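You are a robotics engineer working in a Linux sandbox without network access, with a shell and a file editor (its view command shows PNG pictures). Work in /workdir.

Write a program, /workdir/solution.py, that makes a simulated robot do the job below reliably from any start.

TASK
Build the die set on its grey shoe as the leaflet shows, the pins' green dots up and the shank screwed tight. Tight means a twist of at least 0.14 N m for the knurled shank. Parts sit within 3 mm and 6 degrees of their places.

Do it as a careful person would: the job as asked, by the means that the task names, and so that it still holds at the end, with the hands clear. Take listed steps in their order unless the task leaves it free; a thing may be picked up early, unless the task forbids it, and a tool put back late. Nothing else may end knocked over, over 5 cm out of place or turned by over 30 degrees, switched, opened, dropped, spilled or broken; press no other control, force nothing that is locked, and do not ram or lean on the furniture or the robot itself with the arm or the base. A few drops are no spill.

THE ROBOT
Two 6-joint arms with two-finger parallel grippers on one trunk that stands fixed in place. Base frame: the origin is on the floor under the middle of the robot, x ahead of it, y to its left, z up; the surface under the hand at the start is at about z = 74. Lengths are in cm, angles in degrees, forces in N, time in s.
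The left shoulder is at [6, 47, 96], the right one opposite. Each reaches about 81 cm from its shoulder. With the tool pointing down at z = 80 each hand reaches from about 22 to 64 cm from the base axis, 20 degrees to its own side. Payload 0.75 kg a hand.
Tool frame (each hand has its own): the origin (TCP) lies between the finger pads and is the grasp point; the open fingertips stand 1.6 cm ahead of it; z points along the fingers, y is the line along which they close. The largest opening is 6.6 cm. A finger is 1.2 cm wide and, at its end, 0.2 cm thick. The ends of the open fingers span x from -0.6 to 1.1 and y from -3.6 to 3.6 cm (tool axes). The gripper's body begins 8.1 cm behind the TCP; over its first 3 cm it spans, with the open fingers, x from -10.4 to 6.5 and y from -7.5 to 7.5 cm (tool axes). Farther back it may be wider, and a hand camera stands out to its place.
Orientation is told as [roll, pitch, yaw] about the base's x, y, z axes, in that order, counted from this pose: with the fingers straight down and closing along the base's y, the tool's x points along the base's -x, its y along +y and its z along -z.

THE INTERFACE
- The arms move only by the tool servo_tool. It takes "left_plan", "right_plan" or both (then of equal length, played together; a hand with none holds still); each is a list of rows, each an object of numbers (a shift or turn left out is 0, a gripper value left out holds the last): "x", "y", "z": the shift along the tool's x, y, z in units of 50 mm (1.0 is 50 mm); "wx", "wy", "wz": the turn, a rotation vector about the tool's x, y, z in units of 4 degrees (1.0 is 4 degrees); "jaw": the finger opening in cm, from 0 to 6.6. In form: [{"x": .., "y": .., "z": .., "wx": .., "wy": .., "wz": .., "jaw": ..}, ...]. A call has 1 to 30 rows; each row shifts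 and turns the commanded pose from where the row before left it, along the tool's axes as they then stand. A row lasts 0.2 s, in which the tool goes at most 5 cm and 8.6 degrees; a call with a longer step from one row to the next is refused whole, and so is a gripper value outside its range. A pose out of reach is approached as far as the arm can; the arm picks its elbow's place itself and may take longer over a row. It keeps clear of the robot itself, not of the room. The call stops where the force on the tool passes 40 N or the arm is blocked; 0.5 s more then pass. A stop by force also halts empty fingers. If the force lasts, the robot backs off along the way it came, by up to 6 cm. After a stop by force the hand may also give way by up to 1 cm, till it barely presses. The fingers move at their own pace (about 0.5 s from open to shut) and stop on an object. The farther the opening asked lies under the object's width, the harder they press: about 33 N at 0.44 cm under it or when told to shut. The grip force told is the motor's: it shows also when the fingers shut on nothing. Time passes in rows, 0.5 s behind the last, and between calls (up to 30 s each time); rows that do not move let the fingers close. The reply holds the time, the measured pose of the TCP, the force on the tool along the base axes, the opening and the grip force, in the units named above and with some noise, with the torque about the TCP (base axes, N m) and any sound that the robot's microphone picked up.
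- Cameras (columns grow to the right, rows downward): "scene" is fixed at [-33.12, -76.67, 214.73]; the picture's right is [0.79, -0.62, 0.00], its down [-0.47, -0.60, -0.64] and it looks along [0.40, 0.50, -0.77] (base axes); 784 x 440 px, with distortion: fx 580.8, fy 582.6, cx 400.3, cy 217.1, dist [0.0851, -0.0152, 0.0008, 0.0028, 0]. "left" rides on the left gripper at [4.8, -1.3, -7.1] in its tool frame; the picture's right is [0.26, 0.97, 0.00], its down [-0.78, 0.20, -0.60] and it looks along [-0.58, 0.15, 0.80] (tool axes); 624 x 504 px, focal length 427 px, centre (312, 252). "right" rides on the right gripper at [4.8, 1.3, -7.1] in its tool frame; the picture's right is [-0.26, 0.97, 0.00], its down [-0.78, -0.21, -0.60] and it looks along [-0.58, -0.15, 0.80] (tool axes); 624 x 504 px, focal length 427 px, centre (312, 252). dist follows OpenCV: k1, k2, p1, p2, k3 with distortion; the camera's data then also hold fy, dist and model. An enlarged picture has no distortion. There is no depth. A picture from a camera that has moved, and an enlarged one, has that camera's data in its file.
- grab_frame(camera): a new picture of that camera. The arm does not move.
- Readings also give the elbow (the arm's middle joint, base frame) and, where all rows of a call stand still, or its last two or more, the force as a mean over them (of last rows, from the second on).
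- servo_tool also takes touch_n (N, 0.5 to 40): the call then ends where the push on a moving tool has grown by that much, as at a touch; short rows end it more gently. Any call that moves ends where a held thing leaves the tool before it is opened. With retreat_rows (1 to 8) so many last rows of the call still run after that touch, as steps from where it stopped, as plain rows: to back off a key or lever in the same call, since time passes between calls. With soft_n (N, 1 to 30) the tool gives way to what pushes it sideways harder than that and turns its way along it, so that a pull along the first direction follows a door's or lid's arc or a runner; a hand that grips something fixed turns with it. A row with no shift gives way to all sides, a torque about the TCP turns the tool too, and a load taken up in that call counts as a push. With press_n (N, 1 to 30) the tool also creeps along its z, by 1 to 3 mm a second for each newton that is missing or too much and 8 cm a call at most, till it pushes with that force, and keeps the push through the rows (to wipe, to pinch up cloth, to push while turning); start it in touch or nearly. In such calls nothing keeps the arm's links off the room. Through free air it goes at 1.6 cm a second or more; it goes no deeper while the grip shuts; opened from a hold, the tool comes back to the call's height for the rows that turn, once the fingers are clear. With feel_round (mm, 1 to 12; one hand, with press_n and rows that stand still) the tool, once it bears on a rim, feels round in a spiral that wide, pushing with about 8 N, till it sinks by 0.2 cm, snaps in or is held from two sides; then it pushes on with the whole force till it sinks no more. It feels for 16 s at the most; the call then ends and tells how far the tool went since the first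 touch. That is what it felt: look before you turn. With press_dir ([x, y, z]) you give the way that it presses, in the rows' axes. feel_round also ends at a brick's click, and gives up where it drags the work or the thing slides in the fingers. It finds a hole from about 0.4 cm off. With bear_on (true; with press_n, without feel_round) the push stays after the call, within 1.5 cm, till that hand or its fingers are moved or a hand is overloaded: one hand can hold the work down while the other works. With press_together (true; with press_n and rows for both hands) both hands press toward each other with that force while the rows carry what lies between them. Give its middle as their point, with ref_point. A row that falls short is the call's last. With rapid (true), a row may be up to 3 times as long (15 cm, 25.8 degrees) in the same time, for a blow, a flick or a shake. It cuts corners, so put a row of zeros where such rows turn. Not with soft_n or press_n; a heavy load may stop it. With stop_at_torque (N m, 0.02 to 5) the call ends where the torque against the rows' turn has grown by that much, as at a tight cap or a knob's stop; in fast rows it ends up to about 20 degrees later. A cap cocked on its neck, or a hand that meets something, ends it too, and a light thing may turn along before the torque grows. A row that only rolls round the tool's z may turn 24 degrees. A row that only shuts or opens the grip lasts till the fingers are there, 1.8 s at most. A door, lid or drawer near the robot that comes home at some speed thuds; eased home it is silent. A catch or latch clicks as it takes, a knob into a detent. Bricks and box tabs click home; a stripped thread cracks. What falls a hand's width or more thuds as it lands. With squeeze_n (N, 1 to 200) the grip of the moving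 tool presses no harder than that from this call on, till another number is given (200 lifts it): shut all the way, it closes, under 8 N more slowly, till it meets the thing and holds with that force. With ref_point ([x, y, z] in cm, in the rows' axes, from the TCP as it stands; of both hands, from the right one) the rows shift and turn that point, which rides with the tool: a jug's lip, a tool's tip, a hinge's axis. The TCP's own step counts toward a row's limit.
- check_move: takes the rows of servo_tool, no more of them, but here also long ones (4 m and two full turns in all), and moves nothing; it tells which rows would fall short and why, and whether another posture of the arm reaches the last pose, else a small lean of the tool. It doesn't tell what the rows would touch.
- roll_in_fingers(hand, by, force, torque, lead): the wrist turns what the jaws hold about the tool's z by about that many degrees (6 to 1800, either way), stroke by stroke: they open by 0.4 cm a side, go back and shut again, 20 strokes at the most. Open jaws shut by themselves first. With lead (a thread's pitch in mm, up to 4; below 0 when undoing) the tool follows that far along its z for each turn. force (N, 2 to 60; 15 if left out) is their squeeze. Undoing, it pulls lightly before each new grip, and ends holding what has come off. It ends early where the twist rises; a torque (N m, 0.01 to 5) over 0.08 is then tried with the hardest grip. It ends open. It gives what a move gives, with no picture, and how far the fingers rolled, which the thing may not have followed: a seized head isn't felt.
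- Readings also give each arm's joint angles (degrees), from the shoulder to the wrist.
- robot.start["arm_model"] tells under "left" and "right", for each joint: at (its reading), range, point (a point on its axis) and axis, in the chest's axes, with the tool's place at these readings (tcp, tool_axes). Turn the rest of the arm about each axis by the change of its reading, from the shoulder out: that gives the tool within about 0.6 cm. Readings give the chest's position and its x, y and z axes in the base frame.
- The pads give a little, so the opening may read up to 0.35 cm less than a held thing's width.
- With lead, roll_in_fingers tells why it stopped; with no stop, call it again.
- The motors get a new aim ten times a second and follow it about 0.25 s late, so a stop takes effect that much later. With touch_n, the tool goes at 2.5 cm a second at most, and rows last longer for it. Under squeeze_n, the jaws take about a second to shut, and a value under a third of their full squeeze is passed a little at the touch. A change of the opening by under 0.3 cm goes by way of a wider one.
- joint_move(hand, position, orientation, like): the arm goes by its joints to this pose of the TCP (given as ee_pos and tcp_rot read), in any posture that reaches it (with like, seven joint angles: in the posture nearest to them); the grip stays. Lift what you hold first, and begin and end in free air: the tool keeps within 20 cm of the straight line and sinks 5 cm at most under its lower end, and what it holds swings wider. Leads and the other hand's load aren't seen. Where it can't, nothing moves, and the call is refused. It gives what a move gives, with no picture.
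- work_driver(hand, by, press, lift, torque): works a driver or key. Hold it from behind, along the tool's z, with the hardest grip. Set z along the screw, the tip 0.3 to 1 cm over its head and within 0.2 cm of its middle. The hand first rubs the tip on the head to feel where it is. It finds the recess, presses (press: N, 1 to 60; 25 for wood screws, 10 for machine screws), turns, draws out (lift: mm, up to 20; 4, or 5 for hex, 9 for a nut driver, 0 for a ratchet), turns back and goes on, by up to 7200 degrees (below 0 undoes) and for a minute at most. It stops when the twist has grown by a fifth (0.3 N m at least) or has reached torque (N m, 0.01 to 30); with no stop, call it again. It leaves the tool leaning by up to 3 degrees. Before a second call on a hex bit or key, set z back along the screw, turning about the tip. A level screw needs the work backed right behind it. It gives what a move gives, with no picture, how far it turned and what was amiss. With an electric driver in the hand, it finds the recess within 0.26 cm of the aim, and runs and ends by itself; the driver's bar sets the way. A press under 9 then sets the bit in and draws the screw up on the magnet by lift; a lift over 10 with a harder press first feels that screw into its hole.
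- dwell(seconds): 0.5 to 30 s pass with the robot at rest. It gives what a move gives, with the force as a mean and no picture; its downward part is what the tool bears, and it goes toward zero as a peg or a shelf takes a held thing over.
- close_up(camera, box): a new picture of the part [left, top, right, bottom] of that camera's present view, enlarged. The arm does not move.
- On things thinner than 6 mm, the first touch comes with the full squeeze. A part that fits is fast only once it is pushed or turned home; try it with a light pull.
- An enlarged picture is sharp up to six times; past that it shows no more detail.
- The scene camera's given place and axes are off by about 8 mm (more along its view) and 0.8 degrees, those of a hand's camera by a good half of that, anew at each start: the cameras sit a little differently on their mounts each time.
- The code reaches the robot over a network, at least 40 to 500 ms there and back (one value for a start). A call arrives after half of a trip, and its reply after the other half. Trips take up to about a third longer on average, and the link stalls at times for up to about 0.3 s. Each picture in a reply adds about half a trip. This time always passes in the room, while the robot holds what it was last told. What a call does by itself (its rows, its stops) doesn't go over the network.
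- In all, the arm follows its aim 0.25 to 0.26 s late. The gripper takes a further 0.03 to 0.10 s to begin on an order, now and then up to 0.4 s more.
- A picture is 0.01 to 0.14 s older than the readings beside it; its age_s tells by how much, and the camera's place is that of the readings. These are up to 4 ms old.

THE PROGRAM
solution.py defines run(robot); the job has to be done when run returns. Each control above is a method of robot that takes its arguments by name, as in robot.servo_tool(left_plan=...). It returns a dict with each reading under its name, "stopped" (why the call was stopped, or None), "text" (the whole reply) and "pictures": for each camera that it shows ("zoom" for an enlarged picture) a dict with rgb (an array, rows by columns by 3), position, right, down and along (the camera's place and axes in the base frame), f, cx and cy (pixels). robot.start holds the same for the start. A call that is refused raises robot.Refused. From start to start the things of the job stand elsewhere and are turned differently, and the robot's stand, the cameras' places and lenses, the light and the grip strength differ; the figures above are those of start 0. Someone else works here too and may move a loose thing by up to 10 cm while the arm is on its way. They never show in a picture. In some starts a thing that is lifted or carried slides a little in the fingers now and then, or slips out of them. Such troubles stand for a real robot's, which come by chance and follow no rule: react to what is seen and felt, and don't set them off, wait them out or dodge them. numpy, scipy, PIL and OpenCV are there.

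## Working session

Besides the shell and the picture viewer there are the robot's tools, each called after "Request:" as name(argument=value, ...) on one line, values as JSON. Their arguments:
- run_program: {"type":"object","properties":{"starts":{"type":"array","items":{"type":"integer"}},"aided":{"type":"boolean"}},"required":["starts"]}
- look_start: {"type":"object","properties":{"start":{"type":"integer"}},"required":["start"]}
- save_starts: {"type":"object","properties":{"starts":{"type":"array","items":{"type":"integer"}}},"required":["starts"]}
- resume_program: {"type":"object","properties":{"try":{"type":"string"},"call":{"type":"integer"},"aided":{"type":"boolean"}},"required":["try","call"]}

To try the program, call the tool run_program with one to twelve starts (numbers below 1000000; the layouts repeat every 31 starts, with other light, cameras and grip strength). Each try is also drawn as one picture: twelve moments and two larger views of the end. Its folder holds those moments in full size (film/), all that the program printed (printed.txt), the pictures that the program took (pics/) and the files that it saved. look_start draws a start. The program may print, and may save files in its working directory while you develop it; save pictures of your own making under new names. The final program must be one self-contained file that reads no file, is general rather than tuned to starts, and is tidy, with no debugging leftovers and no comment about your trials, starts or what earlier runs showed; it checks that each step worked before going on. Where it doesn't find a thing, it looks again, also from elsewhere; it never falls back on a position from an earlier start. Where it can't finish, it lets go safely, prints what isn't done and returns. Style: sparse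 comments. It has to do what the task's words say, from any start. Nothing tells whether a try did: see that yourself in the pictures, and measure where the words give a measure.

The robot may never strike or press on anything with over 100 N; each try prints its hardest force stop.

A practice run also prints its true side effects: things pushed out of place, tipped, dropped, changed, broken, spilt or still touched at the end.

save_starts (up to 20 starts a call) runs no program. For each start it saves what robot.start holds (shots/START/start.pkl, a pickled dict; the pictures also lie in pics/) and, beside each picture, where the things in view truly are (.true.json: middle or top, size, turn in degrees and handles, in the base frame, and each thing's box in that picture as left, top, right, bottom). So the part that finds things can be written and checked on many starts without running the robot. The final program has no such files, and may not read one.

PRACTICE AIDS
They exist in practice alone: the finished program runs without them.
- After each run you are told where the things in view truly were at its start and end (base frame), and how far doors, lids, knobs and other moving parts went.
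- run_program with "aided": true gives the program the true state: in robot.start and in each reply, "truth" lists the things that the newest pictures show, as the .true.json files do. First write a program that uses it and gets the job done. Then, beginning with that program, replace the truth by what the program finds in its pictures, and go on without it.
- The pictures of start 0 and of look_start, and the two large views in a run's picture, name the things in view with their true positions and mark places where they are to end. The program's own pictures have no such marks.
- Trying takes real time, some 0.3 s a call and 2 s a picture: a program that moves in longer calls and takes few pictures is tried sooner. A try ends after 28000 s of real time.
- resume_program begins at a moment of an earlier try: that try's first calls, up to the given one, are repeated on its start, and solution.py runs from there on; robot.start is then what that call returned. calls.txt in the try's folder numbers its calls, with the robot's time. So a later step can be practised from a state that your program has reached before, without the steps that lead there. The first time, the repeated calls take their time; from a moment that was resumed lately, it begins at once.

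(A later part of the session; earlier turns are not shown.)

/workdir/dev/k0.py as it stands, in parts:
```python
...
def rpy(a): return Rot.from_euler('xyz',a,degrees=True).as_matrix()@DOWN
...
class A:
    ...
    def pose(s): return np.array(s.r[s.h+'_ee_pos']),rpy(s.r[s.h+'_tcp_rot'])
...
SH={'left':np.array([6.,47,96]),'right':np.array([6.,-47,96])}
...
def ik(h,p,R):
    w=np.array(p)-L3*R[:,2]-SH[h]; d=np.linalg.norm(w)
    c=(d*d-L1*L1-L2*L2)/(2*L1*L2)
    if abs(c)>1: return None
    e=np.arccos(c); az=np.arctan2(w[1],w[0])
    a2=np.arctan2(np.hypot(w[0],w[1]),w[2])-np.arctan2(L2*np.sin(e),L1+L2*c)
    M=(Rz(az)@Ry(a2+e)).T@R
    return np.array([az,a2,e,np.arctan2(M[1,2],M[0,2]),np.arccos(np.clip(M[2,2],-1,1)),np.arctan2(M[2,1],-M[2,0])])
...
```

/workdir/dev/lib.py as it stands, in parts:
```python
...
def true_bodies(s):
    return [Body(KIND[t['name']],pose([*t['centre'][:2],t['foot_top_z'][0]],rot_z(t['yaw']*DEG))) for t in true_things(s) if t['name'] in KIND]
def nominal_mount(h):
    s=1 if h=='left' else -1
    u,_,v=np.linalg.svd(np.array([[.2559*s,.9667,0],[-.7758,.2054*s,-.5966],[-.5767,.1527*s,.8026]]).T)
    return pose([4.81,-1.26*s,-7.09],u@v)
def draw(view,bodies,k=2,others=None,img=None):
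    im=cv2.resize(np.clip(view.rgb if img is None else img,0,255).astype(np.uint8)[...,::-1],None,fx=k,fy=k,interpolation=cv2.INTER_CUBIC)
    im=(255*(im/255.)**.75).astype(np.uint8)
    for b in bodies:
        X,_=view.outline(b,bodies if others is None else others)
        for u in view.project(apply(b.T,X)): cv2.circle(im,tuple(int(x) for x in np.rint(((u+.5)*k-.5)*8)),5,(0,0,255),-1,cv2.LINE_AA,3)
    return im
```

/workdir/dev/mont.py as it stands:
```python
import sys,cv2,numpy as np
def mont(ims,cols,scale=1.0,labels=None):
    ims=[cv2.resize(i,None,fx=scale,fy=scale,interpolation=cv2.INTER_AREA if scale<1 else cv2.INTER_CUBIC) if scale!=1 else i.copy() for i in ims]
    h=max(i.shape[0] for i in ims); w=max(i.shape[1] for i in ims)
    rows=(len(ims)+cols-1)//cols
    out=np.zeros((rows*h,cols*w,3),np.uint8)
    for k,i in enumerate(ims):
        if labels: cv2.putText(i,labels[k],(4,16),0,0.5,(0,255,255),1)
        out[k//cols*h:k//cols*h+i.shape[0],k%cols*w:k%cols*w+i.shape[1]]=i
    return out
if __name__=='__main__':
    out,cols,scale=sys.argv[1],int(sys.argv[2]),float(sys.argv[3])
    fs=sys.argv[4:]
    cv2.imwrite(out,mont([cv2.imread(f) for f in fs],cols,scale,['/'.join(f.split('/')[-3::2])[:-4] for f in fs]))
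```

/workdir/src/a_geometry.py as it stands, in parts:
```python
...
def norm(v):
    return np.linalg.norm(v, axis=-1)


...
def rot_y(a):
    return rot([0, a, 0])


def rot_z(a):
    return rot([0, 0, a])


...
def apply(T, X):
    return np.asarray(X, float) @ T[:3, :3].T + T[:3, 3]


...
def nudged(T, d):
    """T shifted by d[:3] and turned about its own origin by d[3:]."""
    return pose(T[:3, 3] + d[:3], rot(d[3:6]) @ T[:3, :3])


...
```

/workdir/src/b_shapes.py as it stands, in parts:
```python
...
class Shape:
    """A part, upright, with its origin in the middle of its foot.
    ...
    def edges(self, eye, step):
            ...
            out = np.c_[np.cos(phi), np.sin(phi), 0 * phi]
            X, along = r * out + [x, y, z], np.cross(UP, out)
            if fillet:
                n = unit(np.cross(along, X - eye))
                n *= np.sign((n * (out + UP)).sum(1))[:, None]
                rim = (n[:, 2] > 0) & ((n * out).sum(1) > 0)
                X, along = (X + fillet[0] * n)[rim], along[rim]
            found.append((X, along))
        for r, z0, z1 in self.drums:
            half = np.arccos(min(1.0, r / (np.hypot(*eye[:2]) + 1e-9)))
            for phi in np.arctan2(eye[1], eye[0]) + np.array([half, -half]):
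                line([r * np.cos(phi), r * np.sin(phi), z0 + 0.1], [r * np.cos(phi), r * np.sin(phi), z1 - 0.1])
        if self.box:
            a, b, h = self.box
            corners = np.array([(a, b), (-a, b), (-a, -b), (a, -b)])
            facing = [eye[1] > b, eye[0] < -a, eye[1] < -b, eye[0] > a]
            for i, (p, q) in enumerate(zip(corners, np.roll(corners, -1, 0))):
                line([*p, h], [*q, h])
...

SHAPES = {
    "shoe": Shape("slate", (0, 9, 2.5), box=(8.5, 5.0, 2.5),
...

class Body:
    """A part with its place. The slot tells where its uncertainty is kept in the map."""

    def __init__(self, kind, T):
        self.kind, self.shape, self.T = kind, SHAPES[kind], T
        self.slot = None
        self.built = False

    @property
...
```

Request:
run_program(starts=[27], aided=true)

```text
start 27: the program ran to its end; ended at 48 s after 48 calls; force stops 0; side effects: none; picture: runs/009_start27/film.png
truly, at the start (base frame, cm): passed pin middle [36.3, 11.8, 77.6], turned 173.0 degrees; die spring middle [48.6, 27.0, 75.1], turned -167.0 degrees; guide bush middle [37.0, 34.4, 75.0], turned -139.0 degrees; passed pin middle [54.4, 25.6, 77.6], turned 122.0 degrees; die spring middle [30.9, 19.1, 75.1], turned 127.0 degrees; guide bush middle [43.9, 47.5, 75.0], turned -13.0 degrees; die button middle [38.1, -7.9, 78.1], turned -94.0 degrees; stop post middle [37.3, -19.9, 78.6], turned -94.0 degrees; top plate middle [56.6, -22.4, 75.1], turned -73.0 degrees; round punch middle [29.0, -2.4, 76.4], turned 1.0 degrees; knurled shank middle [38.9, -32.3, 76.4], turned -116.0 degrees; punch holder middle [37.7, -13.9, 76.0], turned -94.0 degrees; die shoe middle [45.1, 10.5, 75.2], turned -90.0 degrees; leaflet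 middle [69.3, 9.3, 87.3], turned -87.0 degrees
truly, at the end (base frame, cm): passed pin middle [36.3, 11.8, 77.6], turned 173.0 degrees; die spring middle [48.6, 27.0, 75.1], turned -167.0 degrees; guide bush middle [37.0, 34.4, 75.0], turned -139.0 degrees; passed pin middle [54.4, 25.6, 77.6], turned 122.0 degrees; die spring middle [30.9, 19.1, 75.1], turned 127.0 degrees; guide bush middle [43.9, 47.5, 75.0], turned -13.0 degrees; die button middle [38.1, -7.9, 78.1], turned -94.0 degrees; stop post middle [37.3, -19.9, 78.6], turned -94.0 degrees; top plate middle [56.6, -22.4, 75.1], turned -73.0 degrees; round punch middle [29.0, -2.4, 76.4], turned 1.0 degrees; knurled shank middle [38.9, -32.3, 76.4], turned -116.0 degrees; punch holder middle [37.7, -13.9, 76.0], turned -94.0 degrees; spool carton middle [35.6, -50.5, 75.6], turned -87.0 degrees
```

```bash
cd /workdir; cat > dev/t1.py <<'E'
from lib import *
D=pickle.load(open(sorted(glob.glob('runs/*start27/log.pkl'))[-1],'rb'))
Z=[l for l in D['log'] if l['tag'].startswith('z')]
cv2.imwrite('v/a.png',mont([(255*(l['pic']['rgb'][:,50:-50,::-1]/255.)**.75).astype(np.uint8) for l in Z],4,.75))
Z=[l for l in D['log'] if l.get('cam')=='scene' and l['tag'] not in('punch holder','die shoe')]
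cv2.imwrite('v/b.png',mont([(255*(l['pic']['rgb'][:,200:-200,::-1]/255.)**.6).astype(np.uint8) for l in Z],4))
E
python3 dev/t1.py
```

```text
(no output)
```

View /workdir/v/a.png

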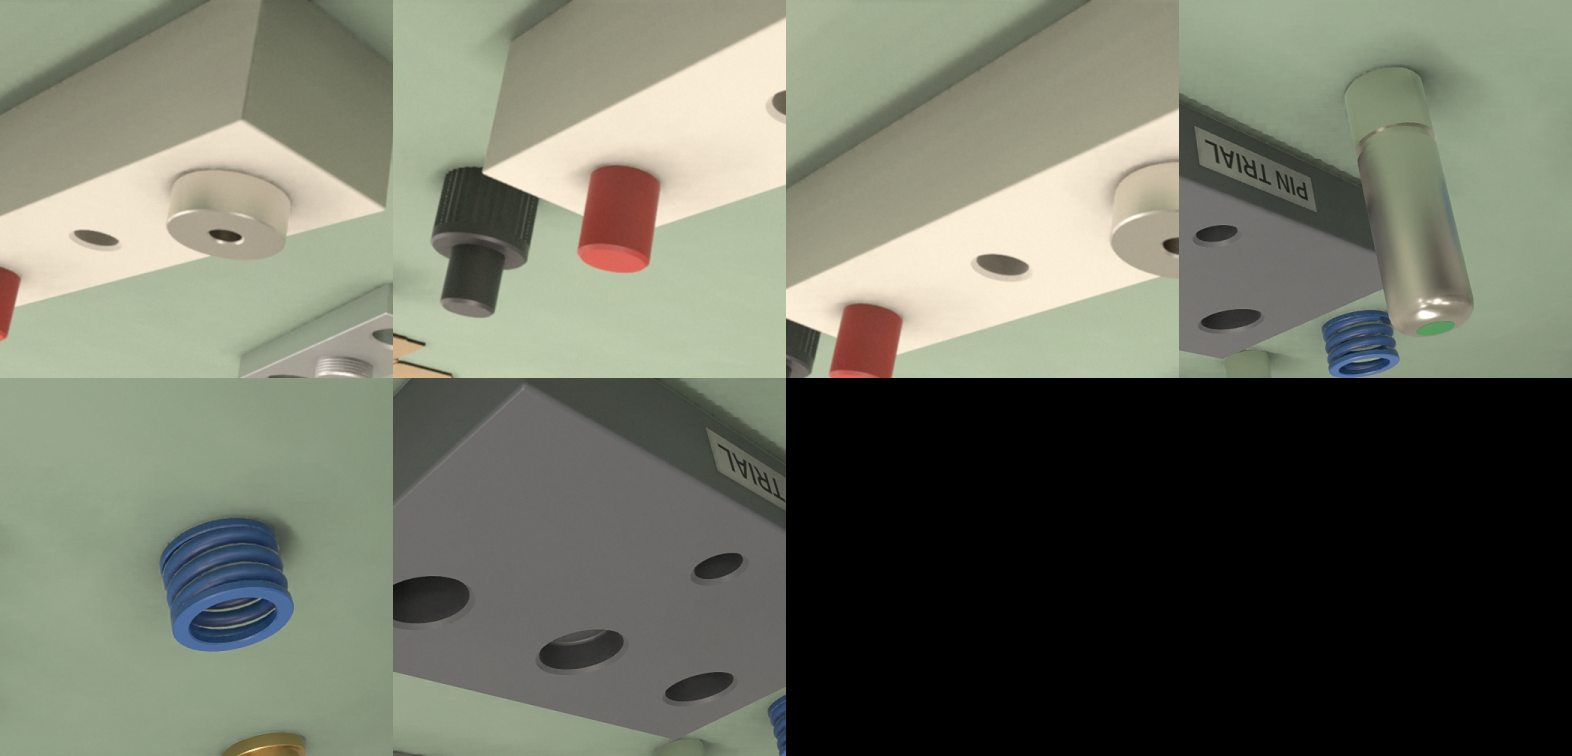

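```bash
cd /workdir; python3 - <<'E'
s=open('src/b_shapes.py').read()
a=s.index('SHAPES = {'); b=s.index('class Body')
s=s[:a]+'''PIN_X, ROW_Y, POST_Y = 5.6, 1.7, -3.1
SHOE_BORES = [(-PIN_X, ROW_Y, 1.1, 0.5), (PIN_X, ROW_Y, 1.1, 0.5), (0, ROW_Y, 1.21, 1.5), (0, POST_Y, 0.59, 1.3)]
SHAPES = {
    "shoe": Shape("slate", (0, 9, 2.45), box=(8.48, 4.98, 2.45), bores=SHOE_BORES,
                  rings=[(x, y, r, 2.36) for x, y, r, _ in SHOE_BORES]),
    "holder": Shape("white", (0, 9, 3.96), box=(9.0, 2.5, 3.96), bores=[(0, 0, 0.64, 1.0)],
                    rings=[(0, 0, 0.64, 3.89)]),
    "plate": Shape("steel", (1.5, 8, 1.36), box=(8.0, 2.5, 1.36), drums=[(1.3, 1.4, 2.26)],
                   bores=[(-PIN_X, 0, 1.51, -1), (PIN_X, 0, 1.51, -1), (0, 0, 0.55, -1)],
                   rings=[(-PIN_X, 0, 1.51, 1.27), (PIN_X, 0, 1.51, 1.27), (0, 0, 0.55, 2.19), (0, 0, 1.3, 2.24)]),
    "button": Shape("steel", (0.6, 1.4, 2.0), drums=[(1.49, 0.9, 1.98), (1.19, 0, 0.9)], bores=[(0, 0, 0.41, -1)],
                    rings=[(0, 0, 1.47, 1.96), (0, 0, 1.49, 0.91), (0, 0, 0.41, 1.92), (0, 0, 1.17, 0.05)]),
    "post": Shape("red", (0, 0.8, 3.3), drums=[(0.89, 1.1, 3.26), (0.58, 0, 1.1)],
                  rings=[(0, 0, 0.87, 3.22), (0, 0, 0.88, 1.14), (0, 0, 0.55, 0.05)]),
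    "pin": Shape("green", (0, 0.38, 7.2), drums=[(1.09, 0, 6.65), (0.6, 6.65, 7.2)],
                 rings=[(0, 0, 0.47, 7.19), (0, 0, 1.08, 0.05), (0, 0, 0.58, 6.66, 0.5), (0, 0, 1.1, 1.75)]),
    "spring": Shape("blue", (1.25, 1.6, 2.2), drums=[(1.66, 0, 2.18)], bores=[(0, 0, 1.2, -1)],
                    rings=[(0, 0, 1.67, 2.15), (0, 0, 1.19, 2.17), (0, 0, 1.65, 0.02), (0, 0, 1.22, 0.03)]),
    "bush": Shape("brass", (1.15, 1.45, 2.0), drums=[(1.83, 0, 0.48), (1.49, 0.48, 1.9)], bores=[(0, 0, 1.11, -1)],
                  rings=[(0, 0, 1.47, 1.84), (0, 0, 1.11, 1.9), (0, 0, 1.83, 0.45), (0, 0, 1.82, 0.03),
                         (0, 0, 1.11, 0.11)]),
    "punch": Shape("black", (0, 0.8, 4.9), drums=[(0.89, 3.74, 4.87), (0.54, 1.4, 3.74), (0.39, 0, 1.4)],
                   rings=[(0, 0, 0.88, 4.84), (0, 0, 0.87, 3.76), (0, 0, 0.39, 0.02)]),
    "shank": Shape("black", (0, 0.9, 4.85), drums=[(1.77, 0, 2.62), (0.97, 2.62, 4.83)],
                   rings=[(0, 0, 0.96, 4.78), (0, 0, 1.76, 2.59), (0, 0, 1.76, 0.08)]),
}


'''+s[b:]
s=s.replace('''        for r, z0, z1 in self.drums:
            half =''','''        for r, z0, z1 in (d for d in self.drums if d[2] - d[1] > 0.7):
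            half =''')
open('src/b_shapes.py','w').write(s)
E
python3 dev/posefit.py | tail -10
cat > dev/errm.py <<'E'
from lib import *
import k0
from scipy.optimize import least_squares
O=pickle.load(open('dev/poses.pkl','rb'))
def frames(h,q):
    R=[rot_z(q[0])]; R.append(R[0]@rot_y(q[1])); R.append(R[1]@rot_y(q[2])); R.append(R[2]@rot_z(q[3])); R.append(R[3]@rot_y(q[4])); R.append(R[4]@rot_z(q[5]))
    s=k0.SH[h]; e=s+k0.L1*R[1][:,2]; w=e+k0.L2*R[2][:,2]
    return np.array([s,s,e,w,w,w]),np.array([R[i][:,a] for i,a in enumerate((2,1,1,2,1,2))]),pose(w+k0.L3*R[5][:,2],R[5])
def grav(h,q):
    P,A,T=frames(h,q); ms=[(1,.8,P[1]+(P[2]-P[1])*.65),(2,.75,(P[2]+P[3])/2),(5,.85,apply(T,[-1.2,0,-11.5]))]
    return np.array([sum(A[j]@np.cross(c-P[j],[0,0,-9.81*m])/100 for k,m,c in ms if k>=j) for j in range(6)])
if __name__=='__main__':
 for s in (1,12,27,9):
  D=pickle.load(open(f'runs/008_start{s}/log.pkl','rb'))
  for h in ('left','right'):
    M=nominal_mount(h); E=[o for o in O if o['s']==s and o['h']==h and len(o['found'])>=2 and np.mean(o['q'])>.5]
    for o in E:
        T=o['told']@inv(M); o['j']=k0.ik(h,T[:3,3],T[:3,:3])
    E=[o for o in E if o['j'] is not None]
    for o in E: o['g']=grav(h,o['j']); o['L']=np.linalg.cholesky(np.linalg.inv(np.linalg.inv(o['H'])+np.diag([.03]*3+[.001]*3)**2)).T
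    def raw(x,o): return gap(nudged(np.eye(4),x[18:24])@frames(h,o['j']+x[:6]+x[6:12]*o['g'])[2]@nudged(M,x[12:18]),o['T'])
    def f(x): return np.r_[np.concatenate([o['L']@raw(x,o) for o in E]),x/np.r_[[.05]*6,[.03]*6,[.5]*3,[.01]*3,[.3]*3,[.0001]*3]]
    r=least_squares(f,np.zeros(24),loss='soft_l1'); x=r.x
    g=np.array([gap(o['told'],o['T']) for o in E]); R=np.array([raw(x,o) for o in E]); U=[1,1,1,57.3,57.3,57.3]
    print(s,h,len(E),'raw',np.round(np.median(norm(g[:,:3])),2),np.round(np.median(norm(g[:,3:]))*57,1),'res',np.round(np.median(abs(R),0)*1.48*U,2),'chi',round(np.median(abs(r.fun))*1.48,1))
    print('   off',np.round(x[:6]*57.3,1),'flex',np.round(x[6:12]*57.3,2),'mount',np.round(x[12:18]*U,2),np.round(x[18:21],2))
E
python3 dev/errm.py
```

```text
shoe [0.443 0.807 0.885 0.941]
holder [0.527 0.775 0.897 0.969]
plate [0.277 0.728 0.816 0.885]
button [0.399 0.648 0.774 0.852]
post [0.276 0.645 0.75  0.884]
pin [0.203 0.686 0.813 0.881]
spring [0.297 0.77  0.9   0.956]
bush [0.384 0.616 0.761 0.844]
punch [0.266 0.49  0.627 0.706]
shank [0.245 0.624 0.741 0.858]
1 left 30 raw 0.96 3.6 res [0.04 0.07 0.04 0.12 0.08 0.1 ] chi 0.7
   off [ 0.3  0.3 -0.6 -0.8  3.3  2.5] flex [ 0.   -0.01  0.07 -0.24 -0.   -0.06] mount [-0.02 -0.11  0.11 -0.05 -0.41  0.09] [ 0.94  0.22 -0.28]
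1 right 29 raw 0.31 3.4 res [0.05 0.05 0.05 0.08 0.14 0.08] chi 0.8
   off [-0.1  0.3 -0.8  0.4 -0.3 -3.1] flex [ 0.    0.01  0.   -0.07 -0.3  -0.11] mount [-0.21 -0.02  0.24 -0.01 -0.62 -0.09] [-0.52 -0.06  0.02]
12 left 20 raw 0.9 4.8 res [0.14 0.05 0.12 0.13 0.23 0.08] chi 1.2
   off [ 0.8 -0.2  0.1 -2.6 -1.  -2.5] flex [-0.    0.02 -0.23  0.15 -0.37 -0.19] mount [ 0.14 -0.2  -0.65  0.23  0.34 -0.06] [-0.55  0.27 -0.44]
12 right 27 raw 0.31 2.5 res [0.03 0.03 0.03 0.08 0.1  0.06] chi 0.7
   off [ 0.4  0.1 -0.  -1.7  0.6  3.2] flex [-0.    0.01 -0.04 -0.21 -0.1  -0.23] mount [-0.15 -0.36 -0.02 -0.1   0.08  0.12] [0.11 0.15 0.02]
27 left 30 raw 0.75 1.4 res [0.08 0.07 0.07 0.13 0.18 0.08] chi 0.8
   off [-0.5  0.1 -0.6  1.6 -0.9 -0.9] flex [ 0.    0.02  0.02 -0.02  0.19 -0.1 ] mount [ 0.2   0.11  0.38  0.36  0.38 -0.05] [-0.49 -0.07 -0.18]
27 right 24 raw 1.41 2.0 res [0.1  0.07 0.1  0.18 0.1  0.06] chi 1.0
   off [-0.4 -0.  -0.2  1.3 -0.3 -1.1] flex [-0.    0.02  0.03  0.04 -0.6  -0.1 ] mount [ 0.89 -0.66 -0.42 -0.76  0.33  0.02] [-0.12 -0.19  0.26]
9 left 30 raw 0.64 3.3 res [0.07 0.09 0.07 0.2  0.12 0.05] chi 1.0
   off [ 1.1 -0.6  0.2 -3.3 -0.4  0.7] flex [-0.    0.03  0.11 -0.29  0.04  0.03] mount [ 0.18 -0.15 -0.55  0.01 -0.14  0.04] [ 0.19  0.11 -0.11]
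9 right 26 raw 0.83 3.0 res [0.07 0.03 0.08 0.09 0.17 0.07] chi 0.9
   off [ 0.7  0.1 -0.4 -2.4 -1.5  1.5] flex [-0.   -0.03  0.03  0.41 -0.04 -0.17] mount [-0.31 -0.21 -0.12  0.34  0.23  0.07] [-0.67  0.18 -0.  ]
```

```bash
cd /workdir
cat > dev/t2.py <<'E'
from lib import *
import k0
for s in (1,12,9):
  D=pickle.load(open(f'runs/008_start{s}/log.pkl','rb'))
  for h in ('left','right'):
    L=[l for l in D['log'] if l['h']==h and 'pic' not in l]
    qc=[k0.ik(h,l['p'],l['R']) for l in L]; q=[k0.ik(h,l['r'][h+'_ee_pos'],k0.rpy(l['r'][h+'_tcp_rot'])) for l in L]
    I=[i for i in range(1,len(L)) if all(x is not None for x in (qc[i],q[i],q[i-1])) and q[i][2]>.7]
    lag=np.array([qc[i]-q[i] for i in I])/DEG; mv=np.array([q[i]-q[i-1] for i in I])/DEG
    print(s,h,' | '.join(f"{np.median(lag[mv[:,j]>2,j]):.2f} {np.median(lag[mv[:,j]<-2,j]):.2f} ({np.std(lag[mv[:,j]>2,j]):.2f})" for j in range(6)))
    E=[]
    for l in D['log']:
        if l.get('cam')==h:
            T=pose(l['r'][h+'_ee_pos'],k0.rpy(l['r'][h+'_tcp_rot'])); E.append(l['pic']['position']-apply(T,nominal_mount(h)[:3,3]))
    print('    cam-tcp world',np.mean(E,0),np.std(E,0))
E
python3 dev/t2.py
```

```text
1 left 0.07 -0.12 (0.19) | 0.41 -0.96 (0.44) | 0.67 0.01 (0.53) | -0.00 -0.31 (0.32) | -0.82 -1.25 (0.29) | 0.03 -0.44 (0.25)
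    cam-tcp world [-0.055 -0.096  0.104] [0.016 0.019 0.013]
1 right -0.02 -0.18 (0.16) | 0.61 -1.45 (0.37) | 1.31 0.33 (0.62) | 0.38 -0.19 (0.17) | -1.12 -1.52 (0.34) | 0.50 -0.35 (0.26)
    cam-tcp world [ 0.039  0.031 -0.104] [0.018 0.016 0.019]
12 left 0.00 -0.13 (0.21) | 0.29 -0.96 (0.27) | 0.53 -0.50 (0.62) | 0.15 -0.17 (0.28) | -0.51 -0.82 (0.33) | 0.10 -0.35 (0.24)
    cam-tcp world [-0.061 -0.044  0.071] [0.015 0.017 0.017]
12 right -0.02 -0.08 (0.11) | -2.75 -4.54 (2.18) | -3.91 -7.21 (2.45) | -0.83 0.12 (0.91) | 8.17 7.17 (1.03) | 0.87 1.71 (1.16)
    cam-tcp world [ 0.027  0.009 -0.068] [0.016 0.012 0.016]
9 left -0.12 -0.11 (0.24) | 0.21 -0.95 (0.32) | 0.60 -0.12 (0.37) | 0.22 -0.17 (0.16) | -0.74 -1.24 (0.20) | -0.03 -0.49 (0.12)
    cam-tcp world [-0.052  0.039  0.071] [0.018 0.016 0.013]
9 right -0.06 0.08 (0.12) | 0.06 -1.26 (0.79) | 0.72 0.33 (0.83) | 0.22 -0.29 (0.10) | -1.13 -1.39 (0.38) | 0.53 0.04 (0.23)
    cam-tcp world [ 0.005 -0.019 -0.077] [0.014 0.017 0.017]
```

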